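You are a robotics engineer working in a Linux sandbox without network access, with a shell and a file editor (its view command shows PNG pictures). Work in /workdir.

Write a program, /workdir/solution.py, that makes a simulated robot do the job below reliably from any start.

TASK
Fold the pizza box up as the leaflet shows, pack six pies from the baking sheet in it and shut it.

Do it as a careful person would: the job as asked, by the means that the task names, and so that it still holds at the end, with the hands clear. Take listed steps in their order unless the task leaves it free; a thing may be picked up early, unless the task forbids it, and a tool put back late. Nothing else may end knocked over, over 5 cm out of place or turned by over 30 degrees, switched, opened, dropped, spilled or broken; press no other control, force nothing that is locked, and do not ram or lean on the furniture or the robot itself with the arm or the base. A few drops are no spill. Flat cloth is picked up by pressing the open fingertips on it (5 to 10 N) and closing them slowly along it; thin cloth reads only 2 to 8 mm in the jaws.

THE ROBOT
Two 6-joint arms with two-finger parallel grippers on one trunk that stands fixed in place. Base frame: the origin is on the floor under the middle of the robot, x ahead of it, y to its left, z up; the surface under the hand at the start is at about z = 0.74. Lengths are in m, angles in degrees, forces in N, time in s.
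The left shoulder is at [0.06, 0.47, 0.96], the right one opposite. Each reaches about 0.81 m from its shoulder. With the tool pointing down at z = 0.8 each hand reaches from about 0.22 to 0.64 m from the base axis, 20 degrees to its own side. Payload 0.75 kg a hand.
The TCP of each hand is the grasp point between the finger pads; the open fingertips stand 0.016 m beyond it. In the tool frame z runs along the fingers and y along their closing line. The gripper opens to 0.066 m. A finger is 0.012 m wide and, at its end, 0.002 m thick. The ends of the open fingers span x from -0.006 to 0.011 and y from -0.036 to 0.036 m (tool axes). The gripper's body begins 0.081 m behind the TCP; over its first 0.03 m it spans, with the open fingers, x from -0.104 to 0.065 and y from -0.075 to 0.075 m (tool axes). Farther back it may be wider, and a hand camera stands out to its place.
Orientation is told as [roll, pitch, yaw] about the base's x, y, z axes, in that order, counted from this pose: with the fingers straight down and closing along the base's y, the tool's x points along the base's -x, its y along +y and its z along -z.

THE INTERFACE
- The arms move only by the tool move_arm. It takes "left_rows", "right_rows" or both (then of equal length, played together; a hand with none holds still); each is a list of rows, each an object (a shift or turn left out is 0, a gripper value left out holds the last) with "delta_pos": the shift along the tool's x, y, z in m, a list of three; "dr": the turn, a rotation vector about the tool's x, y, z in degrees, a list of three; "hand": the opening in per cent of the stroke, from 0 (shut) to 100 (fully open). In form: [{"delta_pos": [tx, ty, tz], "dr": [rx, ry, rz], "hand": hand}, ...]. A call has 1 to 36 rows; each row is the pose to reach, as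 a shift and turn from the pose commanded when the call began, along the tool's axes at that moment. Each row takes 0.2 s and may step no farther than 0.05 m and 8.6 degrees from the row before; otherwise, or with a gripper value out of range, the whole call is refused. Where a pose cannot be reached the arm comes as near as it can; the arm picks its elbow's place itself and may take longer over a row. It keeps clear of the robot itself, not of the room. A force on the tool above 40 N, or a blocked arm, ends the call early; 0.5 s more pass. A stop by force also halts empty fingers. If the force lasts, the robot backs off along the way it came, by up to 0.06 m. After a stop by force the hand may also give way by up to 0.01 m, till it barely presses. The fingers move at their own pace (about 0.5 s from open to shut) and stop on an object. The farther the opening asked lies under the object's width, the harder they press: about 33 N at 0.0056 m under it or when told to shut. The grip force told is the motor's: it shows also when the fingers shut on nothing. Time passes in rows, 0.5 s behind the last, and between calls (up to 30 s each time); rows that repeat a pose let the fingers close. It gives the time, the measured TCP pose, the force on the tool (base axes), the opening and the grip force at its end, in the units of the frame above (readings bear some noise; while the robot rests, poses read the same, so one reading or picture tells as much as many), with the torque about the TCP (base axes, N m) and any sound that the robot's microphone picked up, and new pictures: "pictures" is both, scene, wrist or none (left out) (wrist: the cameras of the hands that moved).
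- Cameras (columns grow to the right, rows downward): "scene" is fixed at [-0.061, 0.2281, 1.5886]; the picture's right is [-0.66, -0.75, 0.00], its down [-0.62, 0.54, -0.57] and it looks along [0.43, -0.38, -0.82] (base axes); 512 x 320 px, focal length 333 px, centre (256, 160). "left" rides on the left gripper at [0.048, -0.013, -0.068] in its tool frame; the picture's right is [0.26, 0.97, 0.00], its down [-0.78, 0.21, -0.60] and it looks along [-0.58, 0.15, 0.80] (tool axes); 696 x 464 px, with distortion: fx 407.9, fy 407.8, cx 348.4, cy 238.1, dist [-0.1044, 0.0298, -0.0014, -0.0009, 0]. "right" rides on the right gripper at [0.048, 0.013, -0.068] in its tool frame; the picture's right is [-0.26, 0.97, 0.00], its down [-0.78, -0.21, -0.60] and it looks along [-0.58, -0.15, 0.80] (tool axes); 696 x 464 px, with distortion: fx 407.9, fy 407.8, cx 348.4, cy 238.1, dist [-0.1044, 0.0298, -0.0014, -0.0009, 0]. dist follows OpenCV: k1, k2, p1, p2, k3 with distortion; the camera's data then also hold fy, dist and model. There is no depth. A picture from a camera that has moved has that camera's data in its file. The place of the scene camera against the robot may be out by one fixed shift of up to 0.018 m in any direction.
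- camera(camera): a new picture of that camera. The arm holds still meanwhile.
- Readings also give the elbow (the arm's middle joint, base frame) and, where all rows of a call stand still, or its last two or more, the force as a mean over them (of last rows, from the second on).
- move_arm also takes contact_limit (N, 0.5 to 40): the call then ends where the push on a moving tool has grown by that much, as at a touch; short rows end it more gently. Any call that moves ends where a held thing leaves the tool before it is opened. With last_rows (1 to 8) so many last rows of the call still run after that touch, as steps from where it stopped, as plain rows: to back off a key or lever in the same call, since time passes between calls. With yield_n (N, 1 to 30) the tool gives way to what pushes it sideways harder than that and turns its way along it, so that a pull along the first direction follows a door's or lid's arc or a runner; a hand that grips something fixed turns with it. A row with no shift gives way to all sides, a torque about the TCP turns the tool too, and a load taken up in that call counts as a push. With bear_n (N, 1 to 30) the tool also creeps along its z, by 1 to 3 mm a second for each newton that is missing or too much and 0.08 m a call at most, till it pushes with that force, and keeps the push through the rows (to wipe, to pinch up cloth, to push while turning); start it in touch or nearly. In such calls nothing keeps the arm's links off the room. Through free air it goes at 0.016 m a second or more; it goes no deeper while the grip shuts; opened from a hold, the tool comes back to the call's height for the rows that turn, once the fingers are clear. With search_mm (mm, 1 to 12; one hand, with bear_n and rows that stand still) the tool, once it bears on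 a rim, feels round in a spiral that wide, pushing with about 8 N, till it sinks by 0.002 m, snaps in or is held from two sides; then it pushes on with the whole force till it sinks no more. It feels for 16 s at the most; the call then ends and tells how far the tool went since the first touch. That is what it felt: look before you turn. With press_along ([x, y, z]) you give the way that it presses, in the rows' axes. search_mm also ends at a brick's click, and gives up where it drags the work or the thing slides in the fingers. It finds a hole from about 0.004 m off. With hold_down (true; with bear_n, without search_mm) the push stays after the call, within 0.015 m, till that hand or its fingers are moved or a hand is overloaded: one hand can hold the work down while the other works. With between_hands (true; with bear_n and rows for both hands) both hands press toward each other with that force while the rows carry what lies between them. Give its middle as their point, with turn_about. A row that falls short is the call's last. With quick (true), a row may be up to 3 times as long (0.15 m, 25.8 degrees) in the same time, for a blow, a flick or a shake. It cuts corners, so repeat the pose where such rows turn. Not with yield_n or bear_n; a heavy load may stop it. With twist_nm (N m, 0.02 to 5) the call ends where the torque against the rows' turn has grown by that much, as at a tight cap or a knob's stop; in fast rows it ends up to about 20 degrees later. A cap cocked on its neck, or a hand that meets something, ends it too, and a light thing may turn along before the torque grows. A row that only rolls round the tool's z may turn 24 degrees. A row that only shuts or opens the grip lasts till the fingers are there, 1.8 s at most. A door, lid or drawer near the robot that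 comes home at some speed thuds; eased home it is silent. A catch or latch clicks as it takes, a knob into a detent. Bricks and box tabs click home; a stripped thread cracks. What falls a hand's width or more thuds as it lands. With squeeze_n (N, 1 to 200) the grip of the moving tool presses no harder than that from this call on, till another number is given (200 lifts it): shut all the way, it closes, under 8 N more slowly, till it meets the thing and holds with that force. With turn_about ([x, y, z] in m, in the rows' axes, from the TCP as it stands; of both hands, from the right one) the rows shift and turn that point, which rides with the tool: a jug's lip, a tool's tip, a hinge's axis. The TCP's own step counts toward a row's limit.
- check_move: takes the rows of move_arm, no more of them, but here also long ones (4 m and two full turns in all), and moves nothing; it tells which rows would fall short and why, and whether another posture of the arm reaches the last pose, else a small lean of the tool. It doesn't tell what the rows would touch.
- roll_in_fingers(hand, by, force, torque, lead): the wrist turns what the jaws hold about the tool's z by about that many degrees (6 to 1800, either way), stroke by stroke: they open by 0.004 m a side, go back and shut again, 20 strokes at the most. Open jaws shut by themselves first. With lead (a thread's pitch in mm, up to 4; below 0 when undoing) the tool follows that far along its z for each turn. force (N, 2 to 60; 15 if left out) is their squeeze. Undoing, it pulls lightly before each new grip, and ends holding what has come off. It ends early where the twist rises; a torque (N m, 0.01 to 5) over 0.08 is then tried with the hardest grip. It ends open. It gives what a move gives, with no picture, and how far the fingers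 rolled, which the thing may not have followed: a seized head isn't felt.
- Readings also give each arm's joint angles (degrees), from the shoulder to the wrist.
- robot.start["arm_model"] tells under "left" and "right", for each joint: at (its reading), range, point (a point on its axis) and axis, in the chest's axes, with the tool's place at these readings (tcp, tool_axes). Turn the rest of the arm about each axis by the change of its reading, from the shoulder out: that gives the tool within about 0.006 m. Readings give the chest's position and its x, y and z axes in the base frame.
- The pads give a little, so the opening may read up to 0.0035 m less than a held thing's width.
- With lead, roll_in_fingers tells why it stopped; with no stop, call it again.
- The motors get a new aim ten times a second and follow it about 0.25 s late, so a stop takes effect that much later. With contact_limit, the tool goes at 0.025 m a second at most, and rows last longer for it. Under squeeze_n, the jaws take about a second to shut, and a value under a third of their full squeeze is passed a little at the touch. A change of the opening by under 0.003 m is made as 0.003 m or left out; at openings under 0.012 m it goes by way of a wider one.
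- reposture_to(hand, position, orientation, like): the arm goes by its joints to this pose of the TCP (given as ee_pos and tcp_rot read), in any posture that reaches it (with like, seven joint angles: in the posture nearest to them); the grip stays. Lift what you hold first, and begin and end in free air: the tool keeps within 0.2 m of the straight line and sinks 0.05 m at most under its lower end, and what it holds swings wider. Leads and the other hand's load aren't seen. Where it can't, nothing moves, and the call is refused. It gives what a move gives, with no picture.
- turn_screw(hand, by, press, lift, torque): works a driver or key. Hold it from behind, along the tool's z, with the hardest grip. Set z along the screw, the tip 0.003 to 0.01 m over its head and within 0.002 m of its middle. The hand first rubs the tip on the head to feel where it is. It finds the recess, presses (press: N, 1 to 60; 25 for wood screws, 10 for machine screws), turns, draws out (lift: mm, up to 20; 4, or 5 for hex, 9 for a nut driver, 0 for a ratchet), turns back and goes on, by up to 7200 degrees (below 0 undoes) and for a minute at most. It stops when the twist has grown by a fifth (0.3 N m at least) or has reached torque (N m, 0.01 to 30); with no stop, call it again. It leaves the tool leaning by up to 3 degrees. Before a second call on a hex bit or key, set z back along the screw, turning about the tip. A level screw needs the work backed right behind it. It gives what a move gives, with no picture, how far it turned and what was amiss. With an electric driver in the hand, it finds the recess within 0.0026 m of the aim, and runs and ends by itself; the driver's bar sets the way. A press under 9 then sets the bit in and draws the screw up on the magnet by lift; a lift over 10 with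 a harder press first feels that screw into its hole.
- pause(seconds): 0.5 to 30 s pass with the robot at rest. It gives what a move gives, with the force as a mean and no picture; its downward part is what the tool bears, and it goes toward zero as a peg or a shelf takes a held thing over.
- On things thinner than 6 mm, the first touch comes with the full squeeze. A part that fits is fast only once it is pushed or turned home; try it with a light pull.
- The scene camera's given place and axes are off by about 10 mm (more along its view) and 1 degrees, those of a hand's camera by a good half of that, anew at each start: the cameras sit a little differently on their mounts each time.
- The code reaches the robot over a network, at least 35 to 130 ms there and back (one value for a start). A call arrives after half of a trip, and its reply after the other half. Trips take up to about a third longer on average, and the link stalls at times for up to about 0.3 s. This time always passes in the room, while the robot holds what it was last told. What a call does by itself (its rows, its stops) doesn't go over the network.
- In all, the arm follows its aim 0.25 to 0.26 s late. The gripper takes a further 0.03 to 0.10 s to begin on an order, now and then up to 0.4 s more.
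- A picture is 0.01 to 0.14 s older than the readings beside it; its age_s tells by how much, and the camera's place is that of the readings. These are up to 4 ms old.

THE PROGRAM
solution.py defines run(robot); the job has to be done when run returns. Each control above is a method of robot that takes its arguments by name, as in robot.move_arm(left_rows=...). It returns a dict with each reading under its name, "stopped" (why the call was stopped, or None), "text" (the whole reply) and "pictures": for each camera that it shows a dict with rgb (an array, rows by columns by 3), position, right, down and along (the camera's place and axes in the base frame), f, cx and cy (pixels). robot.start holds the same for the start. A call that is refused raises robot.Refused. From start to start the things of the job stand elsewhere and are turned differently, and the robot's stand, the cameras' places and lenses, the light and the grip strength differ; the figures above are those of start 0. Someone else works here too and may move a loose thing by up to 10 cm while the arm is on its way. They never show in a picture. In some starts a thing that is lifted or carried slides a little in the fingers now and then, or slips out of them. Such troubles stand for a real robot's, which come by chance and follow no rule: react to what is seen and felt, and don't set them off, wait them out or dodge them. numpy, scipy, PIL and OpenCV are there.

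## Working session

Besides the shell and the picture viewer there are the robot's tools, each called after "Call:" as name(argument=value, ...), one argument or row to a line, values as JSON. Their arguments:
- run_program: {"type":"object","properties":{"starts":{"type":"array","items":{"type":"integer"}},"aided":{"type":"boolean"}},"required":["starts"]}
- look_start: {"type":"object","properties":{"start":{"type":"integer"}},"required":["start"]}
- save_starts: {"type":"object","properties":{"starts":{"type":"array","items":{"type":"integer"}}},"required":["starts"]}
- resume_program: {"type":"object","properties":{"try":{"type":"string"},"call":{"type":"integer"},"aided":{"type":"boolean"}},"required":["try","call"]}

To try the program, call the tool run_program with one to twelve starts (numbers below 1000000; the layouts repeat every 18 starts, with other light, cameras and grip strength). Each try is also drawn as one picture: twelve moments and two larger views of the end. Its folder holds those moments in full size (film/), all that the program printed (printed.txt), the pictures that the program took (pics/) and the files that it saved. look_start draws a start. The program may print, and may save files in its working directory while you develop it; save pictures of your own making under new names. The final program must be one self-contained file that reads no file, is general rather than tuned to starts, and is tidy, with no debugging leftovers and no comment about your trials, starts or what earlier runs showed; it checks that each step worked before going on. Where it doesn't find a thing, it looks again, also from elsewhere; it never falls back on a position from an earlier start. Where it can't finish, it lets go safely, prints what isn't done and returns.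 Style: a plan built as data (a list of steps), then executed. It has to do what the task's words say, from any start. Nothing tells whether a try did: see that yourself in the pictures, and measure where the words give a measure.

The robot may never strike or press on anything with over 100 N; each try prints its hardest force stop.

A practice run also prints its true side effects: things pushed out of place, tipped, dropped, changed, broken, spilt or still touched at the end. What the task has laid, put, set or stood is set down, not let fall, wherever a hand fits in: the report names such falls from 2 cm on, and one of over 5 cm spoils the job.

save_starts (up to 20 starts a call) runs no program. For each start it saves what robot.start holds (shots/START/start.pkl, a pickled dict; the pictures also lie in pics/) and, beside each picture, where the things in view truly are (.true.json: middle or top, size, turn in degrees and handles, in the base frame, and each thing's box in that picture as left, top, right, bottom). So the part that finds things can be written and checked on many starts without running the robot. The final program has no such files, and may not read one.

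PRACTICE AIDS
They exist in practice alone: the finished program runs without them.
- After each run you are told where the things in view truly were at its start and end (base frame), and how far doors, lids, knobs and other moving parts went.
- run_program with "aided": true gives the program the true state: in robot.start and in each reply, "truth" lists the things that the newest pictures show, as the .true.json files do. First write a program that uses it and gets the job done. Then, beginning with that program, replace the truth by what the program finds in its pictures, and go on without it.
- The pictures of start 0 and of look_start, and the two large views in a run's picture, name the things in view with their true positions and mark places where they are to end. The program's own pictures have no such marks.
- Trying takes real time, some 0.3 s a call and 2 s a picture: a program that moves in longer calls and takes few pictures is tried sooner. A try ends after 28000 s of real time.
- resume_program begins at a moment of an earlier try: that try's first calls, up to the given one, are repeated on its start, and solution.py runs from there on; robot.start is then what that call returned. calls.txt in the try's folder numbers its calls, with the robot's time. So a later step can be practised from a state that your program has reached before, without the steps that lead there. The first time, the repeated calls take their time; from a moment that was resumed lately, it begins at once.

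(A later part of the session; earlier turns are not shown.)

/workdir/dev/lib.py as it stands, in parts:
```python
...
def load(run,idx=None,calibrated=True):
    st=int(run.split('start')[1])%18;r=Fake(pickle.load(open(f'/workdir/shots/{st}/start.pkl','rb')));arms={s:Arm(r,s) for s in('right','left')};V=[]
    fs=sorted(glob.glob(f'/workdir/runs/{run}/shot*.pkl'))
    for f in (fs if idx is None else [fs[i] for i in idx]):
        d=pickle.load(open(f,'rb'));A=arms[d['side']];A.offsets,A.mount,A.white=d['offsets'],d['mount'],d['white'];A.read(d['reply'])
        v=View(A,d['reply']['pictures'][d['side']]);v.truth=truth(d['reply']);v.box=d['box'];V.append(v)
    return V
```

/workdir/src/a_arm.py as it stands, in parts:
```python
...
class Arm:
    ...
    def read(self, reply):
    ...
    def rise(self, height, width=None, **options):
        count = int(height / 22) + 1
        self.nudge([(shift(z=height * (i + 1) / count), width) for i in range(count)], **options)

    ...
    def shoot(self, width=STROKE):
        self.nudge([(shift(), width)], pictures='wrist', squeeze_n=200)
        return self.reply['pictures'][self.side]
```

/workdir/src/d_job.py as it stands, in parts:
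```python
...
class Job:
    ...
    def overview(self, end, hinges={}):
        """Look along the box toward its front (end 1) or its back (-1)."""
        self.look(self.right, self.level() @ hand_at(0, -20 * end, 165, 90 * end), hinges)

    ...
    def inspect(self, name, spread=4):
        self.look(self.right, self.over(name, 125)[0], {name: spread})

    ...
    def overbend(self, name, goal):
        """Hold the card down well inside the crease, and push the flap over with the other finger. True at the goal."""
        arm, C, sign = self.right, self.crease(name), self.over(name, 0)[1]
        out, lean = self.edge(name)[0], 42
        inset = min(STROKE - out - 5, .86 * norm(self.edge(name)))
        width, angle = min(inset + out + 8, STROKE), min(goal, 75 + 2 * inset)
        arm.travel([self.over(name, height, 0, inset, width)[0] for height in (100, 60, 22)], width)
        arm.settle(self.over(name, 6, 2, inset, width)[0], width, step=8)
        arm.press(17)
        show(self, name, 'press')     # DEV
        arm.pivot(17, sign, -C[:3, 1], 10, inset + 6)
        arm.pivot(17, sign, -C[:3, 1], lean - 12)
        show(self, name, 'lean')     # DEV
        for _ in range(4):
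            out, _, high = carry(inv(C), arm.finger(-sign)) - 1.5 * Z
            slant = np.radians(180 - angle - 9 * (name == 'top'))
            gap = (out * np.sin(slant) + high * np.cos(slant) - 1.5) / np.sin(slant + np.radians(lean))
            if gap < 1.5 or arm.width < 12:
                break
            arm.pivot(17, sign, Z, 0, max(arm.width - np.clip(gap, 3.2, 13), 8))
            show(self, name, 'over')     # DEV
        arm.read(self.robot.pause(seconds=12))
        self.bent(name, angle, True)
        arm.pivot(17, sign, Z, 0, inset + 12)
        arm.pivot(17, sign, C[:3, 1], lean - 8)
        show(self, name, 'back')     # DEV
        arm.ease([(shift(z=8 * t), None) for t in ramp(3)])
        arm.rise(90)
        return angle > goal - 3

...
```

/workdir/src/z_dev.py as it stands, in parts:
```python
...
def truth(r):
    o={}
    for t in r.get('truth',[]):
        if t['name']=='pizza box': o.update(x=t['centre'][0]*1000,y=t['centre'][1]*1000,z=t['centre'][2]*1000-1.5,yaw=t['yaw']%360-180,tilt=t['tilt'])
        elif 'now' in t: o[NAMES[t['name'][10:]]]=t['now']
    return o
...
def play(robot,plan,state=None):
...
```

```bash
cd /workdir; cat src/z_dev.py; cat exp/e1.py; cat exp/e2.py; cat build.sh; cat dev/lib.py dev/tr.py dev/log.py dev/fake.py
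```

```text
# ---- development only
import pickle, time
np.set_printoptions(suppress=True,linewidth=200,precision=1)
NAMES={'left side':'far side','right side':'near side','left front ear':'far front ear','right front ear':'near front ear','left back ear':'far back ear','right back ear':'near back ear','front wall':'front','wall top':'top','inner wall':'lip','back wall':'back','lid':'lid','lid flap':'flap','left lid wing':'far wing','right lid wing':'near wing'}
def truth(r):
    o={}
    for t in r.get('truth',[]):
        if t['name']=='pizza box': o.update(x=t['centre'][0]*1000,y=t['centre'][1]*1000,z=t['centre'][2]*1000-1.5,yaw=t['yaw']%360-180,tilt=t['tilt'])
        elif 'now' in t: o[NAMES[t['name'][10:]]]=t['now']
    return o
SHOTS=[]
_shoot=Arm.shoot
def _logged(s,*a):
    shot=_shoot(s,*a)
    pickle.dump(dict(reply=s.reply,side=s.side,offsets=s.offsets,mount=s.mount,white=s.white,box=dict(JOB[0].box) if JOB and JOB[0].box else None),open('shot%03d.pkl'%len(SHOTS),'wb'));SHOTS.append(0)
    return shot
Arm.shoot=_logged
JOB=[];VERBOSE=0;QUIET=0;WATCH=[]
def report(job,view,box,share,hinges):
    t=truth(view.arm.reply)
    d=np.array([box[k]-t[k] for k in('x','y','z','yaw')]) if 'x' in t else ''
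    if not QUIET or share<.5: print(f" look{len(SHOTS)-1} sh{share:.2f} ov{view.overlap(box):.2f} at {box['x']:.0f},{box['y']:.0f},{box['yaw']:.0f} err{d}",*[f"{k}={box[k]:.0f}/{t.get(k)}" for k in hinges])
def show(job,name,tag,A=None):
    A=A or job.right;t=truth(A.reply);b=dict(job.box,**{k:t[k] for k in('x','y') if k in t})
    keep=job.box;job.box=b;C=job.crease(name);job.box=keep
    T=inv(C)@A.pose;a,o=sorted((carry(inv(C),A.finger(s)) for s in(1,-1)),key=lambda p:p[0])
    print(f"   {tag} in {a[0]:.0f},{a[2]:.0f} out {o[0]:.0f},{o[2]:.0f} l{np.degrees(np.arctan2(T[0,2],-T[2,2])):.0f} F{A.force[0]:.0f},{A.force[1]:.0f},{A.force[2]:.0f} w{A.width:.0f} g{A.grip:.0f} d{b['x']-keep['x']:.0f},{b['y']-keep['y']:.0f},{t.get('yaw',0)-keep['yaw']:.0f} {'t%.0f '%t['tilt'] if t.get('tilt') else ''}a{t.get(name)}",*[f"{k}={t.get(k)}" for k in WATCH],(A.reply['stopped'] or '')[30:60])
class Counted:
    def __init__(s,robot,n): s.robot,s.n,s.start,s.Refused=robot,n,robot.start,robot.Refused
    def __getattr__(s,k):
        def f(**a):
            s.n+=1;r=getattr(s.robot,k)(**a)
            known=('t:','left_','right_','chest','stops so far','left joints allow','right joints allow')
            notes=[l for l in r['text'].split('\n') if l and not l.startswith(known)]
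            with open('log.pkl','ab') as o: pickle.dump(dict(n=s.n,call=k,args=a,notes=notes,reply={k:v for k,v in r.items() if k not in('pictures',)},cmd={A.side:A.command for A in (JOB[0].left,JOB[0].right)} if JOB else None),o)
            if notes and VERBOSE: print('   #',s.n,' | '.join(notes)[:VERBOSE])
            return r
        return f
def play(robot,plan,state=None):
    d=pickle.load(open(state,'rb')) if state else {'n':0}
    if state:
        robot.start.setdefault('arm_model',d['start']['arm_model']);robot.start['pictures']=d['start']['pictures']
    R=Counted(robot,d['n']);job=Job(R);JOB.append(job)
    if state:
        job.__dict__.update(d['job'])
        for A in (job.left,job.right): A.__dict__.update(d[A.side])
    for step,*args in plan:
        print('==',step if isinstance(step,str) else step.__name__,*args,'@',R.n)
        f=getattr(job,step) if isinstance(step,str) else lambda *a:step(job,*a)
        try: f(*args)
        except Trouble as e: print('TROUBLE',e);break
        pickle.dump(dict(n=R.n,start=d.get('start',robot.start),job={k:v for k,v in job.__dict__.items() if k not in('robot','left','right')},
            **{A.side:{k:v for k,v in A.__dict__.items() if k!='robot'} for A in(job.left,job.right)}),open(f'state{R.n}.pkl','wb'))
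    print('== end @',R.n)
def watch(job,*a): WATCH[:]=a
def drop(job):
    A=job.right;C=job.crease('front');mid=lambda:A.pose[:3,3]
    A.nudge([(about(mid(),C[:3,1],6*t)@shift(z=-8*t),None) for t in ramp(3)]);show(job,'front','down')
    for f in (4,7,11):
        A.nudge([(shift(),0)]*12,squeeze_n=f);show(job,'front','sq%d'%f)
    for d in (-5,-5,5,5):
        A.nudge([(about(mid(),C[:3,1],d*t),0) for t in ramp(5)],squeeze_n=11);show(job,'front','rock')
def opening(job):
    A=job.right;A.nudge([(shift(),4*k) for k in range(4,9)]);show(job,'front','open')
def run(robot):
    global VERBOSE,QUIET
    VERBOSE=150
    play(robot,[(watch,'top','lip'),(drop,),(opening,)],'/workdir/runs/051_start0/state413.pkl')
import re
def probe(job):
    A=job.right;A.offsets=A.offsets*0
    def ok(T,w):
        up=shift(0,0,150)@T;base=A.forward(A.command)@inv(TIP);rows=[]
        for U in (up,T):
            D=inv(base)@U@inv(TIP);rows.append({'delta_pos':(D[:3,3]/1000).tolist(),'dr':rotvec(D).tolist(),'hand':w})
        r=job.robot.check_move(right_rows=rows);return 'short' not in r['text'],r['text']
    A.swing(hand_at(330,-290,900,45))
    print(ok(hand_at(240,-290,730,90),100)[1][:400],ok(hand_at(340,-290,730,90),100)[1][:200])
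    for y,z,yaw,roll,w in ((-290,730,90,0,100),(-290,742,90,0,100),(-290,730,90,0,0),(-290,730,-90,0,100),(-500,730,-90,0,100),(-290,730,0,0,100),(-290,760,90,0,60),(-290,760,45,0,60),(-290,760,-45,0,60),(-150,730,70,0,100)):
        lo,hi=200,328
        for _ in range(6):
            m=(lo+hi)/2
            if ok(hand_at(m,y,z,yaw,0,roll),w)[0]: hi=m
            else: lo=m
        print(y,z,yaw,w,hi)
def run(robot):
    play(robot,[(probe,)],'/workdir/runs/019_start0/state67.pkl')
#!/bin/sh
# build.sh [experiment.py] : solution.py with the development helpers
cd /workdir; cat src/[a-y]_*.py src/z_dev.py "$@" > solution.py; python3 -c "import ast;ast.parse(open('solution.py').read())"
import pickle,sys,glob,time,json
for f in sorted(glob.glob('/workdir/src/[a-y]_*.py')): exec(compile(open(f).read(),f,'exec'))
np.set_printoptions(suppress=True,linewidth=200,precision=1)
class Fake:
    def __init__(s,start): s.start=start
def draw(v,box,reach=3,scale=1):
    im=v.rgb.astype(np.uint8).copy();im[v.hidden>0]=(im[v.hidden>0]*.6+[0,30,60]).astype(np.uint8)
    im=cv2.resize(im,None,fx=scale,fy=scale,interpolation=cv2.INTER_AREA)
    n,f,p,nn,b=v.edges(box)
    for u,k in zip(p,b): cv2.circle(im,tuple(np.round(u*scale).astype(int).tolist()),1,[(0,0,255),(0,255,0),(255,0,255),(255,255,0)][int(k)],-1)
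    for u in v.matches(box,reach)[2]: im[int(round(u[1]*scale))%im.shape[0],int(round(u[0]*scale))%im.shape[1]]=(255,255,255)
    return im
def sheet(ims,name,cols=3):
    ims=list(ims)+[ims[0]*0]*(-len(ims)%cols)
    cv2.imwrite('/workdir/pics/'+name,np.vstack([np.hstack(ims[i:i+cols]) for i in range(0,len(ims),cols)])[...,::-1])
BP=np.load('/workdir/dev/boxposes.npy')*[1000,1000,1]
exec(open('/workdir/src/z_dev.py').read().split('SHOTS=')[0])
def load(run,idx=None,calibrated=True):
    st=int(run.split('start')[1])%18;r=Fake(pickle.load(open(f'/workdir/shots/{st}/start.pkl','rb')));arms={s:Arm(r,s) for s in('right','left')};V=[]
    fs=sorted(glob.glob(f'/workdir/runs/{run}/shot*.pkl'))
    for f in (fs if idx is None else [fs[i] for i in idx]):
        d=pickle.load(open(f,'rb'));A=arms[d['side']];A.offsets,A.mount,A.white=d['offsets'],d['mount'],d['white'];A.read(d['reply'])
        v=View(A,d['reply']['pictures'][d['side']]);v.truth=truth(d['reply']);v.box=d['box'];V.append(v)
    return V
# python3 tr.py RUN a b name... : true angles over the calls
import sys
from log import calls
exec(open('/workdir/src/z_dev.py').read().split('SHOTS=')[0].replace('np.set_printoptions','dict'))
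run,a,b=sys.argv[1],int(sys.argv[2]),int(sys.argv[3]);names=[n.replace('_',' ') for n in sys.argv[4:]];last=None
for d in calls(run):
    if a<=d['n']<=b:
        t=truth(d['reply']);v=[round(t[n]) if n in t else None for n in names]
        if v!=last: print(d['n'],*v,end=' | ')
        last=v
print()
import pickle,sys,numpy as np
np.set_printoptions(suppress=True,linewidth=200,precision=1)
def calls(run):
    f=open(f'/workdir/runs/{run}/log.pkl','rb')
    while 1:
        try: yield pickle.load(f)
        except EOFError: return
if __name__=='__main__':
    a,b=(int(sys.argv[2]),int(sys.argv[3])) if len(sys.argv)>2 else (0,0);s=sys.argv[4] if len(sys.argv)>4 else 'right'
    for d in calls(sys.argv[1]):
        r=d['reply'];o={k:v for k,v in d['args'].items() if k in('bear_n','squeeze_n','contact_limit')}
        if a<=d['n']<=b: print(d['n'],d['call'][:4],len(d['args'].get(s+'_rows',[])),*[f'{k[0]}{v:.0f}' for k,v in o.items()],np.array(r[s+'_ee_pos'])*1000,np.array(r[s+'_tcp_rot']),'F',np.array(r[s+'_force']).round(),'w%.1f g%.0f'%(r[s+'_gripper_width']*1000,r[s+'_grip_force']),[n[:110] for n in d['notes']] or '')
        elif not b and d['notes']: print(d['n'],[n[:140] for n in d['notes']])
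# kinematic stand-in: checks the code paths and the reach, with stored pictures
from lib import *
import sys
exec(open('/workdir/solution.py').read())
import os;os.makedirs('/tmp/fk',exist_ok=True);os.chdir('/tmp/fk')
class Robot:
    class Refused(Exception): pass
    def __init__(s):
        s.start=pickle.load(open('/workdir/shots/0/start.pkl','rb'));s.A={k:Arm(s,k) for k in('left','right')};s.r=dict(s.start,truth=[]);s.low=[]
    def put(s,side,T,w=None):
        A=s.A[side];q=A.inverse(T@TIP,A.q)
        if apart(A.forward(q),T@TIP)[0]>1 or (q<A.range[:,0]).any() or (q>A.range[:,1]).any() or q[2]<15: print('!! reach',side,T[:3,3],q)
        if abs(q-A.q).max()>25 and w!='j': print('!! jump',side,A.q,q)
        A.q=q;s.r=dict(s.r);s.r[side+'_ee_pos']=T[:3,3]/1000;s.r[side+'_tcp_rot']=Rot.from_matrix((T@DOWN)[:3,:3]).as_euler('xyz',degrees=True);s.r[side+'_joint angles']=np.insert(q,2,0)
        if w is not None and w!='j': s.r[side+'_gripper_width']=max(w*.00066,.002)
    def move_arm(s,**a):
        for side in s.A:
            rows=a.get(side+'_rows',[]);assert len(rows)<=36;T=s.A[side].forward(s.A[side].q)@inv(TIP);P=np.eye(4)
            for r in rows:
                D=twist(np.r_[r['dr'],np.array(r['delta_pos'])*1000]);f,t=apart(P,D);assert f<50 and t<8.6,(f,t);P=D;s.put(side,T@D,r.get('hand'))
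        return s.r
    def reposture_to(s,hand,position,orientation,like):
        s.A[hand].q=np.array(like)[JOINTS];s.put(hand,pose(Rot.from_euler('xyz',orientation,degrees=True).as_matrix(),np.array(position)*1000)@DOWN,'j');return s.r
    def pause(s,seconds): return s.r
def survey(s): s.box=flat_box(368,-277,-2);s.table=740
def look(s,arm,T,hinges={}): arm.swing(T)
Job.survey=survey;Job.look=look;show=show if len(sys.argv)>1 else lambda *a:0
if __name__=='__main__': run(Robot())
```

```bash
cd /workdir; ls runs | tail -5; ls runs/053_start0 runs/053_start0/film start0/pics; cat start0/pics/000_scene.true.json 2>/dev/null | head -50; cat runs/053_start0/printed.txt
```

```text
049_start0
050_start0
051_start0
052_start0
053_start0
runs/053_start0:
calls.txt
film
film.png
log.pkl
printed.txt
solution.py
state413.pkl
state421.pkl
state422.pkl

runs/053_start0/film:
00_870s.png
01_870s.png
02_870s.png
03_870s.png
04_870s.png
05_870s.png
06_893s.png
07_893s.png
08_893s.png
09_893s.png
10_893s.png
11_893s.png

start0/pics:
000_left.json
000_left.png
000_right.json
000_right.png
000_scene.json
000_scene.png
== watch top lip @ 413
== drop @ 413
   down in -18,13 out 14,14 l1 F-5,-4,1 w32 g0 d-1,-39,-1 a89.8 top=70.0 lip=108.2 
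   sq4 in -6,13 out 4,13 l0 F-2,-0,3 w10 g3 d-1,-39,-1 a89.8 top=69.7 lip=108.5 
   sq7 in -5,13 out 5,13 l0 F-1,-1,2 w9 g5 d-1,-40,-1 a89.7 top=77.9 lip=102.4 
   sq11 in -4,13 out 5,13 l0 F-2,-1,2 w9 g8 d-1,-40,-1 a89.7 top=79.6 lip=100.8 
   # 418 heard: click, click
   rock in -4,12 out 5,13 l5 F2,2,8 w9 g10 d-1,-39,-1 a90.3 top=80.5 lip=100.0 
   rock in -4,11 out 7,13 l10 F2,3,7 w12 g14 d-1,-39,-1 a90.5 top=80.9 lip=99.5 
   rock in -5,13 out 5,14 l6 F-5,-3,1 w9 g9 d-1,-41,-1 t1 a89.6 top=80.9 lip=99.5 
   rock in -5,12 out 4,12 l1 F-4,-4,2 w9 g8 d-1,-41,-1 a89.6 top=80.9 lip=99.5 
== opening @ 421
   open in -15,12 out 17,12 l1 F-2,-2,1 w32 g0 d-1,-41,-1 a89.5 top=81.3 lip=97.8 
== end @ 422
```

View /workdir/start0/pics/000_scene.png

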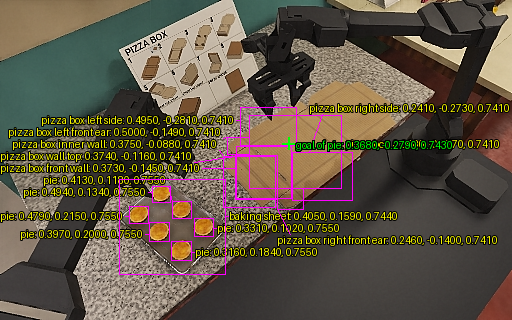

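View /workdir/runs/053_start0/film/11_893s.png

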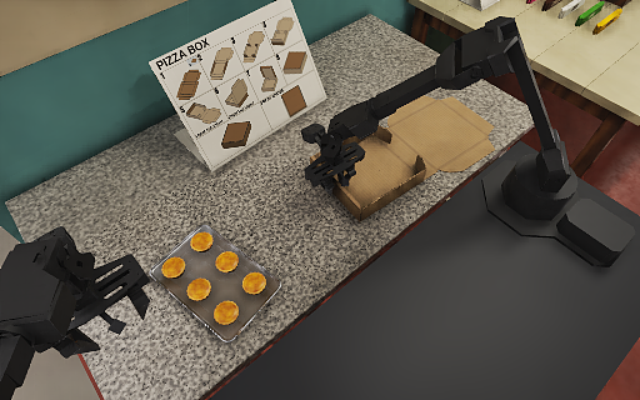

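```bash
cd /workdir; ls shots/0 shots/0/pics; python3 - <<'E'
import json,glob
for f in glob.glob('/workdir/shots/0/pics/*scene.true.json'):
    d=json.load(open(f))
    for t in (d if isinstance(d,list) else d.get('things',d)): print(t)
E
```

```text
shots/0:
pics
start.pkl

shots/0/pics:
000_left.json
000_left.png
000_left.true.json
000_right.json
000_right.png
000_right.true.json
000_scene.json
000_scene.png
000_scene.true.json
{'name': 'pizza box', 'centre': [0.368, -0.277, 0.741], 'size': [0.203, 0.213, 0.003], 'yaw': 178.0, 'tilt': 0, 'foot_top_z': [0.74, 0.743], 'box': [249, 115, 341, 188]}
{'name': 'pie', 'centre': [0.316, 0.184, 0.755], 'size': [0.05, 0.05, 0.022], 'yaw': -74.0, 'tilt': 0, 'foot_top_z': [0.744, 0.766], 'box': [171, 241, 191, 260]}
{'name': 'pizza box inside', 'top': [0.368, -0.279, 0.743], 'size': [0.176, 0.176], 'yaw': 178.0}
{'name': 'pie', 'centre': [0.413, 0.118, 0.755], 'size': [0.05, 0.05, 0.022], 'yaw': 138.0, 'tilt': 0, 'foot_top_z': [0.744, 0.766], 'box': [172, 201, 191, 218]}
{'name': 'pie', 'centre': [0.479, 0.215, 0.755], 'size': [0.05, 0.05, 0.022], 'yaw': -148.0, 'tilt': 0, 'foot_top_z': [0.744, 0.766], 'box': [129, 206, 148, 223]}
{'name': 'pie', 'centre': [0.331, 0.102, 0.755], 'size': [0.05, 0.05, 0.022], 'yaw': 175.0, 'tilt': 0, 'foot_top_z': [0.744, 0.766], 'box': [194, 218, 213, 236]}
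{'name': 'pie', 'centre': [0.494, 0.134, 0.755], 'size': [0.05, 0.05, 0.022], 'yaw': 101.0, 'tilt': 0, 'foot_top_z': [0.744, 0.766], 'box': [152, 186, 170, 202]}
{'name': 'pie', 'centre': [0.397, 0.2, 0.755], 'size': [0.05, 0.05, 0.022], 'yaw': -111.0, 'tilt': 0, 'foot_top_z': [0.744, 0.766], 'box': [149, 222, 169, 241]}
{'name': 'baking sheet', 'centre': [0.405, 0.159, 0.744], 'size': [0.17, 0.26, 0.009], 'yaw': 101.0, 'tilt': 0, 'foot_top_z': [0.74, 0.749], 'box': [119, 179, 225, 274]}
{'name': 'pizza box front wall', 'centre': [0.373, -0.145, 0.741], 'moves': 'turns', 'axis': [1.0, -0.03, 0.0], 'pivot': [0.372, -0.17, 0.741], 'now': -0.0, 'shut_open': [90.0, 0.0], 'box': [236, 146, 291, 198]}
{'name': 'pizza box wall top', 'centre': [0.374, -0.116, 0.741], 'moves': 'turns', 'axis': [1.0, -0.03, 0.0], 'pivot': [0.374, -0.119, 0.741], 'now': -0.0, 'shut_open': [90.0, 0.0], 'box': [235, 155, 277, 199]}
{'name': 'pizza box right front ear', 'centre': [0.246, -0.14, 0.741], 'handles': [[0.251, -0.118, 0.741]], 'moves': 'turns', 'axis': [1.0, -0.03, 0.0], 'pivot': [0.244, -0.169, 0.741], 'now': -0.0, 'shut_open': [90.0, 0.0], 'box': [277, 188, 303, 209]}
{'name': 'pizza box inner wall', 'centre': [0.375, -0.088, 0.741], 'handles': [[0.375, -0.07, 0.741]], 'moves': 'turns', 'axis': [1.0, -0.03, 0.0], 'pivot': [0.374, -0.113, 0.741], 'now': 0.0, 'shut_open': [90.0, 0.0], 'box': [223, 156, 275, 207]}
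{'name': 'pizza box right side', 'centre': [0.241, -0.273, 0.741], 'moves': 'turns', 'axis': [0.03, 1.0, 0.0], 'pivot': [0.267, -0.273, 0.741], 'now': 0.0, 'shut_open': [90.0, 0.0], 'box': [292, 152, 352, 200]}
{'name': 'pizza box left front ear', 'centre': [0.5, -0.149, 0.741], 'handles': [[0.49, -0.126, 0.741]], 'moves': 'turns', 'axis': [1.0, -0.03, 0.0], 'pivot': [0.499, -0.178, 0.741], 'now': -0.0, 'shut_open': [90.0, 0.0], 'box': [227, 137, 249, 154]}
{'name': 'pizza box left side', 'centre': [0.495, -0.281, 0.741], 'moves': 'turns', 'axis': [-0.03, -1.0, 0.0], 'pivot': [0.47, -0.28, 0.741], 'now': 0.0, 'shut_open': [90.0, 0.0], 'box': [240, 107, 296, 145]}
```

```bash
cd /workdir
python3 - <<'E'
import re
s=open('/workdir/src/d_job.py').read()
s=s.replace("min(goal, 75 + 2 * inset)","min(goal, 75 + 2.5 * inset if inset > 33 else 75 + 2 * inset)")
s=s.replace("arm.width < 12:","arm.width < 9:").replace("np.clip(gap, 3.2, 13), 8))","np.clip(gap, 3.2, 13), 6))")
open('/workdir/src/d_job.py','w').write(s)
s=open('/workdir/src/z_dev.py').read()
s+='''
def known(job,*names):
    """take the box from the truth"""
    job.right.shoot(job.right.width);t=truth(job.right.reply)
    job.box.update({k:t[k] for k in ('yaw',)+names if k in t},x=t['x']+1.5,y=t['y']+3)
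    print('   known',{k:round(v) for k,v in t.items()})
'''
open('/workdir/src/z_dev.py','w').write(s)
E
cat > exp/e1.py <<'E'
def up(job):
    A=job.right;A.rise(90);job.box.update(front=90,top=81,lip=98,y=job.box['y']-40)
    job.overview(1);job.overview(-1);job.inspect('far side')
def run(robot):
    global VERBOSE,QUIET
    VERBOSE=90
    play(robot,[(up,),('move_box',410,-270,3),('raise_flap','far wing',168),('raise_flap','near wing',168),('raise_flap','flap',168),('inspect','flap'),(known,)],'/workdir/runs/053_start0/state422.pkl')
E
./build.sh exp/e1.py
```

```text
(no output)
```

Call:
resume_program(
  try="053_start0",
  call=422,
  aided=true,
)

```text
start 0: the program ran to its end; ended at 1182 s after 144 calls; force stops 0; side effects: none; picture: runs/054_start0/film.png
truly, at the start (base frame, m): pizza box middle [0.368, -0.277, 0.741], turned 178.0 degrees; pie middle [0.316, 0.184, 0.755], turned -74.0 degrees; pizza box inside top [0.368, -0.279, 0.743], turned 178.0 degrees; pie middle [0.413, 0.118, 0.755], turned 138.0 degrees; pie middle [0.479, 0.215, 0.755], turned -148.0 degrees; pie middle [0.331, 0.102, 0.755], turned 175.0 degrees; pie middle [0.494, 0.134, 0.755], turned 101.0 degrees; pie middle [0.397, 0.2, 0.755], turned -111.0 degrees; baking sheet middle [0.405, 0.159, 0.744], turned 101.0 degrees; pizza box front wall middle [0.373, -0.145, 0.741], turned to -0.0 degrees (shut 90.0, open 0.0); pizza box wall top middle [0.374, -0.116, 0.741], turned to -0.0 degrees (shut 90.0, open 0.0); pizza box right front ear middle [0.246, -0.14, 0.741], turned to -0.0 degrees (shut 90.0, open 0.0); pizza box inner wall middle [0.375, -0.088, 0.741], turned to 0.0 degrees (shut 90.0, open 0.0); pizza box right side middle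 [0.241, -0.273, 0.741], turned to 0.0 degrees (shut 90.0, open 0.0); pizza box left front ear middle [0.5, -0.149, 0.741], turned to -0.0 degrees (shut 90.0, open 0.0); pizza box left side middle [0.495, -0.281, 0.741], turned to 0.0 degrees (shut 90.0, open 0.0)
truly, at the end (base frame, m): pizza box middle [0.411, -0.275, 0.742], turned -179.0 degrees; pie middle [0.316, 0.184, 0.755], turned -74.0 degrees; pizza box inside top [0.411, -0.276, 0.743], turned -179.0 degrees; pie middle [0.413, 0.118, 0.755], turned 138.0 degrees; pie middle [0.479, 0.215, 0.755], turned -148.0 degrees; pie middle [0.331, 0.102, 0.755], turned 175.0 degrees; pie middle [0.494, 0.134, 0.755], turned 101.0 degrees; pie middle [0.397, 0.2, 0.755], turned -111.0 degrees; pizza box left lid wing middle [0.534, -0.535, 0.742], turned to 0.2 degrees (shut 90.0, open 0.0); pizza box lid middle [0.417, -0.534, 0.741], turned to 0.0 degrees (shut 90.0, open 0.0); pizza box left back ear middle [0.487, -0.385, 0.766], turned to 71.8 degrees (shut 90.0, open 0.0); pizza box lid flap middle [0.42, -0.656, 0.742], turned to 0.3 degrees (shut 90.0, open 0.0); pizza box back wall middle [0.414, -0.407, 0.742], turned to -0.0 degrees (shut 90.0, open 0.0); pizza box right back ear middle [0.338, -0.392, 0.767], turned to 65.3 degrees (shut 90.0, open 0.0); pizza box right lid wing middle [0.3, -0.54, 0.742], turned to 0.4 degrees (shut 90.0, open 0.0); pizza box left side middle [0.511, -0.272, 0.767], turned to 91.5 degrees (shut 90.0, open 0.0)
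truly, parts that move: pizza box front wall turns from 90 (shut) to 0 (open) degrees: -0 at the start, -0 to 90.5 on the way, 89.5 at the end; pizza box wall top turns from 90 (shut) to 0 (open) degrees: -0 at the start, -0 to 81.3 on the way, 81.3 at the end; pizza box right front ear turns from 90 (shut) to 0 (open) degrees: -0 at the start, -0 to -0 on the way, -0 at the end; pizza box inner wall turns from 90 (shut) to 0 (open) degrees: 0 at the start, 0 to 108.5 on the way, 97.8 at the end; pizza box right side turns from 90 (shut) to 0 (open) degrees: 0 at the start, 0 to 91 on the way, 91 at the end; pizza box left front ear turns from 90 (shut) to 0 (open) degrees: -0 at the start, -0 to -0 on the way, -0 at the end; pizza box left side turns from 90 (shut) to 0 (open) degrees: 0 at the start, 0 to 91.5 on the way, 91.5 at the end; pizza box left back ear turns from 90 (shut) to 0 (open) degrees: 71.8 at the start, 71.8 to 71.8 on the way, 71.8 at the end
1,21 w54 g13 d1,-2,-1 a0.4 
   roll in -10,3 out 22,14 l19 F-9,2,32 w34 g1 d1,-2,-1 a0.1 
   free in -5,13 out 57,35 l20 F-4,0,-1 w66 g0 d1,-2,-1 a0.1 
 look7 sh0.83 ov0.98 at 413,-273,3 err[ 0.2  1.4 -0.6  0.7] far wing=0/0.1
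   press in -10,3 out 45,1 l-2 F10,-1,23 w55 g0 d-0,-1,-1 a0.1 
   close in -11,3 out 42,1 l-2 F15,-0,19 w53 g12 d-0,-1,-1 a0.1 
   roll in -10,3 out 23,14 l18 F-6,2,32 w35 g0 d-0,-1,-1 a0.1 
   free in -4,13 out 58,34 l19 F-1,0,-1 w66 g0 d-1,-1,-1 a0.1 
 look8 sh0.82 ov0.98 at 413,-273,2 err[ 0.6  1.1 -0.8  0.5] far wing=0/0.1
   press in -10,3 out 46,2 l-1 F7,0,22 w56 g0 d-1,-1,-0 a0.1 
   close in -10,3 out 44,2 l-1 F8,-1,20 w54 g13 d-1,-1,-0 a0.4 
   roll in -9,3 out 24,14 l19 F-8,1,28 w35 g1 d0,-1,-0 a0.4 
   free in -2,13 out 60,36 l21 F-3,0,-2 w66 g0 d0,-2,-0 a0.4 
 look9 sh0.82 ov0.98 at 414,-273,2 err[ 0.8  1.8 -0.7  0.4] far wing=0/0.4
   press in -9,3 out 46,1 l-2 F8,-0,23 w55 g0 d-2,-1,-0 a0.4 
   close in -10,3 out 43,1 l-2 F16,-2,20 w53 g13 d-2,-1,-0 a0.4 
   roll in -10,3 out 24,14 l18 F-6,2,32 w35 g0 d-1,-1,-0 a0.1 
   free in -7,11 out 55,33 l19 F-2,1,-3 w66 g0 d-2,-1,-0 a0.1 
 look10 sh0.85 ov0.98 at 412,-273,2 err[ 0.3  1.3 -0.8  0.3] far wing=0/0.1
   press in -11,3 out 44,1 l-2 F7,0,22 w55 g0 d-0,-1,-0 a0.1 
   close in -11,3 out 43,1 l-2 F15,-1,21 w54 g13 d-0,-1,-0 a0.2 
   roll in -12,3 out 16,21 l33 F-2,3,26 w32 g0 d-0,-1,-0 a0.1 
   free in -10,6 out 45,43 l34 F0,0,-2 w66 g0 d1,-2,-0 a0.2 
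 look11 sh0.83 ov0.98 at 412,-274,2 err[-0.7  1.  -0.8  0.4] far wing=1/0.2
   press in -12,3 out 43,1 l-2 F11,-1,20 w55 g0 d1,-1,-0 a0.2 
   close in -12,3 out 42,1 l-2 F16,-1,20 w54 g16 d1,-1,-0 a0.2 
   roll in -12,3 out 22,14 l18 F-7,2,33 w36 g0 d1,-1,-0 a0.2 
   free in -7,12 out 55,34 l19 F-3,1,-0 w66 g0 d-0,-1,-0 a0.2 
 look12 sh0.85 ov0.98 at 412,-274,2 err[ 0.1  1.5 -0.7  0.2] far wing=0/0.2
   press in -10,3 out 46,1 l-2 F14,-0,24 w56 g0 d-0,-1,-0 a0.2 
   close in -10,3 out 42,1 l-2 F15,-2,20 w53 g12 d-0,-1,-0 a0.1 
   roll in -10,3 out 23,14 l18 F-8,2,33 w34 g0 d-0,-1,-0 a0.2 
   free in -6,11 out 56,33 l20 F-2,-0,-1 w66 g0 d-1,-1,-0 a0.2 
 look13 sh0.82 ov0.98 at 412,-274,2 err[ 0.8  1.2 -0.9 -0.1] far wing=0/0.2
   press in -10,3 out 45,1 l-2 F10,-0,22 w55 g0 d-1,-1,0 a0.2 
   close in -10,3 out 43,1 l-2 F14,-0,20 w53 g13 d-1,-1,0 a0.1 
   roll in -10,3 out 24,14 l18 F-7,2,31 w36 g0 d-1,-1,0 a0.2 
   free in -8,11 out 54,32 l19 F-2,0,-2 w66 g0 d-1,-1,-1 a0.2 
TROUBLE the far wing does not stay up
== end @ 566
```

```bash
cd /workdir; head -32 runs/054_start0/printed.txt; grep -n "raise_flap" runs/0{19,22,23,24,26,41,42,44,46,47,48}*/printed.txt; sed -n 1,40p runs/026_start0/printed.txt
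```

```text
== up @ 422
 look0 sh0.87 ov0.98 at 400,-292,-5 err[ 3.8  7.7 -3.9  0.5]
 look1 sh0.89 ov0.98 at 398,-299,-5 err[ 2.5  0.8 -2.8  0.1]
 look2 sh0.69 ov0.96 at 397,-298,-4 err[ 1.   2.3 -0.5  0.6] far side=92/91.4
== move_box 410 -270 3 @ 429
 look3 sh0.69 ov0.88 at 415,-271,3 err[ 2.6  1.7 -0.4  0.4] far side=89/91.5
== raise_flap far wing 168 @ 436
 look4 sh0.81 ov0.99 at 412,-271,3 err[ 0.2  1.8 -0.3 -0.1] far wing=0/0.1
   press in -10,3 out 45,1 l-2 F9,0,19 w55 g0 d-0,-2,0 a0.1 
   close in -10,3 out 43,1 l-2 F14,-1,22 w54 g10 d-0,-2,0 a0.1 
   roll in -11,3 out 22,14 l18 F-10,2,34 w35 g1 d1,-2,0 a0.1 
   free in -5,12 out 57,34 l19 F-4,-0,-1 w66 g0 d-0,-2,-1 a0.1 
 look5 sh0.78 ov0.98 at 413,-272,3 err[ 0.7  0.9 -1.   0.7] far wing=0/0.1
   press in -9,3 out 46,1 l-2 F9,0,22 w55 g0 d-1,-1,-1 a0.1 
   close in -9,3 out 43,1 l-2 F13,-1,21 w52 g9 d-1,-1,-1 a0.0 
   roll in -10,3 out 18,21 l33 F-4,4,28 w33 g0 d-1,-1,-1 a0.1 
   free in -7,6 out 47,43 l34 F2,-0,-1 w66 g0 d0,-2,-1 a0.1 
 look6 sh0.77 ov0.98 at 412,-272,3 err[-0.5  1.8 -0.5  0.8] far wing=0/0.1
   press in -11,3 out 44,1 l-2 F12,-1,21 w55 g0 d1,-2,-1 a0.1 
   close in -11,3 out 43,2 l-2 F11,-1,21 w54 g13 d1,-2,-1 a0.4 
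   roll in -10,3 out 22,14 l19 F-9,2,32 w34 g1 d1,-2,-1 a0.1 
   free in -5,13 out 57,35 l20 F-4,0,-1 w66 g0 d1,-2,-1 a0.1 
 look7 sh0.83 ov0.98 at 413,-273,3 err[ 0.2  1.4 -0.6  0.7] far wing=0/0.1
   press in -10,3 out 45,1 l-2 F10,-1,23 w55 g0 d-0,-1,-1 a0.1 
   close in -11,3 out 42,1 l-2 F15,-0,19 w53 g12 d-0,-1,-1 a0.1 
   roll in -10,3 out 23,14 l18 F-6,2,32 w35 g0 d-0,-1,-1 a0.1 
   free in -4,13 out 58,34 l19 F-1,0,-1 w66 g0 d-1,-1,-1 a0.1 
 look8 sh0.82 ov0.98 at 413,-273,2 err[ 0.6  1.1 -0.8  0.5] far wing=0/0.1
   press in -10,3 out 46,2 l-1 F7,0,22 w56 g0 d-1,-1,-0 a0.1 
   close in -10,3 out 44,2 l-1 F8,-1,20 w54 g13 d-1,-1,-0 a0.4 
   roll in -9,3 out 24,14 l19 F-8,1,28 w35 g1 d0,-1,-0 a0.4 
   free in -2,13 out 60,36 l21 F-3,0,-2 w66 g0 d0,-2,-0 a0.4 
runs/019_start0/printed.txt:3:== raise_flap far side 70 @ 29
runs/019_start0/printed.txt:23:== raise_flap near side 70 @ 67
runs/019_start0/printed.txt:84:    play(robot,[('survey',),('raise_flap','far side',70),('move_box',382,-290),('raise_flap','near side',70),('raise_flap','top',18),('fold_ear','far front ear'),('fold_ear','near back ear')])
runs/019_start0/printed.txt:89:  File "solution.py", line 762, in raise_flap
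runs/022_start0/printed.txt:3:== raise_flap near side 70 @ 74
runs/022_start0/printed.txt:56:    play(robot,[('move_box',390,-290,-6),('raise_flap','near side',70),('raise_flap','top',18),('fold_ear','far front ear'),('fold_ear','near back ear')],'/workdir/runs/019_start0/state67.pkl')
runs/022_start0/printed.txt:61:  File "solution.py", line 762, in raise_flap
runs/024_start0/printed.txt:1:== raise_flap near side 70 @ 74
runs/024_start0/printed.txt:47:    play(robot,[('raise_flap','near side',70),('raise_flap','top',15),('raise_flap','flap',15),('raise_flap','far wing',15),('fold_ear','far front ear'),('fold_ear','near back ear')],'/workdir/runs/022_start0/state74.pkl')
runs/024_start0/printed.txt:52:  File "solution.py", line 768, in raise_flap
runs/026_start0/printed.txt:1:== raise_flap near side 70 @ 74
runs/026_start0/printed.txt:25:== raise_flap lip 70 @ 148
runs/026_start0/printed.txt:43:== raise_flap flap 15 @ 204
runs/026_start0/printed.txt:51:== raise_flap far wing 15 @ 224
runs/026_start0/printed.txt:112:    play(robot,[('raise_flap','near side',70),('raise_flap','lip',70),('raise_flap','flap',15),('raise_flap','far wing',15)],'/workdir/runs/022_start0/state74.pkl')
runs/026_start0/printed.txt:117:  File "solution.py", line 776, in raise_flap
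runs/044_start0/printed.txt:2:== raise_flap top 74 @ 148
runs/046_start0/printed.txt:50:== raise_flap top 72 @ 279
runs/048_start0/printed.txt:1:== raise_flap far side 157 @ 148
runs/048_start0/printed.txt:9:== raise_flap near side 157 @ 166
runs/048_start0/printed.txt:39:== raise_flap top 122 @ 270
runs/048_start0/printed.txt:56:    play(robot,[('raise_flap','far side',157),('raise_flap','near side',157),(fix,),('inspect','far side'),('move_box',407,-271,3),(watch,'far side','near side'),('fold_ear','far back ear'),('fold_ear','near back ear'),('fold_ear','far front ear'),('fold_ear','near front ear'),
runs/048_start0/printed.txt:58:      (watch,'top','lip'),('raise_flap','top',122),(watch,'top','far side','near side'),('inspect','front'),('pry','front'),('inspect','front'),('pry','front'),('inspect','front'),('pry','front'),('inspect','front'),('square','far side'),('square','near side'),('inspect','front'),(watch,'top','lip','far front ear','near front ear','near side'),('roll_over',)],'/workdir/runs/026_start0/state148.pkl')
runs/048_start0/printed.txt:63:  File "solution.py", line 841, in raise_flap
== raise_flap near side 70 @ 74
 look0 sh0.56 ov0.99 at 387,-289,-4 err[ 0.8  4.  -0.4 -0. ] near side=0/0.0
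   touch in -8,4 out 58,-0 l-3 F-2,-3,17 w66 g1 d-1,-4,0 t0 a0.0 
   span in -0,3 out 50,0 l-3 F-4,-4,7 w50 g0 d0,-5,0 t0 a0.0 
   seat in -1,2 out 49,1 l-2 F-8,-9,21 w50 g0 d0,-5,0 t0 a0.2 
   close in 0,2 out 49,1 l-2 F-5,-4,12 w49 g12 d0,-5,0 t0 a0.2 
   roll in 8,6 out 36,18 l25 F1,1,-2 w31 g0 d0,-4,0 t0 a5.1 stopped in row 3 (right hand): the force
 look1 sh0.58 ov0.99 at 389,-288,-4 err[ 1.2  4.6 -1.3  0.7] near side=5/5.0
   touch in -11,4 out 55,0 l-3 F-3,-3,3 w66 g0 d-1,-5,-1 t0 a5.0 
   span in -0,3 out 49,-0 l-3 F-5,-6,10 w49 g0 d4,-6,-1 t0 a5.0 
   seat in -1,2 out 48,-0 l-3 F-8,-8,20 w49 g1 d4,-6,-1 t0 a5.3 
   close in -1,3 out 48,0 l-3 F-9,-8,18 w49 g12 d4,-6,-2 t0 a5.2 
   roll in -2,5 out 29,40 l49 F-7,-9,19 w47 g17 d5,-5,-2 t0 a57.9 
 look2 sh0.59 ov0.99 at 391,-285,-5 err[ 1.4  4.8 -1.   0.6] near side=27/24.5
   touch in -8,3 out 53,2 l-1 F-4,-3,16 w60 g0 d-1,-5,-1 t0 a24.5 
   span in -0,3 out 43,2 l-1 F-5,-4,10 w44 g3 d-1,-4,-1 t0 a26.4 
   seat in -1,3 out 43,3 l-0 F-8,-8,22 w44 g3 d-1,-4,-1 t0 a27.7 
   close in 0,3 out 43,3 l-0 F-6,-4,20 w42 g12 d-1,-4,-1 t0 a27.8 
   roll in -3,16 out 13,37 l51 F-0,-6,20 w26 g15 d-1,-4,-1 t0 a93.4 
 look3 sh0.61 ov0.99 at 384,-280,-5 err[ 1.4  5.1 -1.1 -0.1] near side=45/45.0
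   touch in -9,3 out 42,3 l0 F-4,-5,11 w51 g0 d-1,-5,0 t0 a45.0 
   shut in -3,3 out -1,3 l-0 F-7,-6,18 w2 g34 d2,-2,-1 t0 a88.5 
   held in -5,4 out -3,5 l47 F0,1,1 w2 g33 d5,2,-1 t0 a133.7 
 look4 sh0.53 ov0.97 at 392,-275,-5 err[ 3.3  3.5 -0.2  0.7] near side=76/79.4
== raise_flap lip 70 @ 148
 look5 sh0.55 ov0.97 at 389,-274,-5 err[0.2 4.3 0.9 0.7] lip=3/0.2
   touch in -3,3 out 59,-0 l-3 F-5,-3,14 w62 g0 d-0,-4,-1 t0 a0.2 
   span in 3,3 out 52,1 l-2 F6,9,7 w49 g10 d1,-3,-1 t0 a0.7 
   seat in 3,3 out 52,1 l-1 F0,1,19 w49 g10 d1,-3,-1 t0 a1.8 
   close in 3,3 out 52,1 l-1 F-1,1,16 w49 g13 d1,-3,-1 t0 a1.8 
   roll in 3,4 out 32,40 l50 F-7,-4,19 w46 g19 d2,-1,-1 t0 a47.3 
 look6 sh0.53 ov0.97 at 385,-251,1 err[ 1.8  4.2 -0.2  0. ] lip=21/18.6
   touch in -2,3 out 58,2 l-1 F-7,-8,11 w60 g2 d-2,-4,-0 t0 a18.6 
   span in 6,3 out 48,3 l-0 F2,3,2 w42 g1 d-1,-2,-1 t0 a20.5 stopped in row 4 (right hand): the held 
   seat in 6,3 out 49,4 l1 F-6,-6,19 w44 g5 d0,-0,-1 t0 a18.8 
   close in 6,3 out 49,4 l1 F-3,-4,18 w43 g13 d0,-0,-1 t0 a19.2 
   roll in 4,14 out 24,40 l54 F-6,-7,24 w33 g16 d6,10,-2 t0 a75.7 
 look7 sh0.51 ov0.99 at 394,-248,-0 err[ 3.6  1.  -2.2  0.8] lip=31/36.5
   touch in -7,3 out 49,3 l0 F-3,-3,14 w56 g2 d-4,-1,-1 t0 a36.4 
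   shut in -2,3 out 3,3 l2 F0,4,16 w5 g33 d-3,1,-1 t0 a85.4 
```

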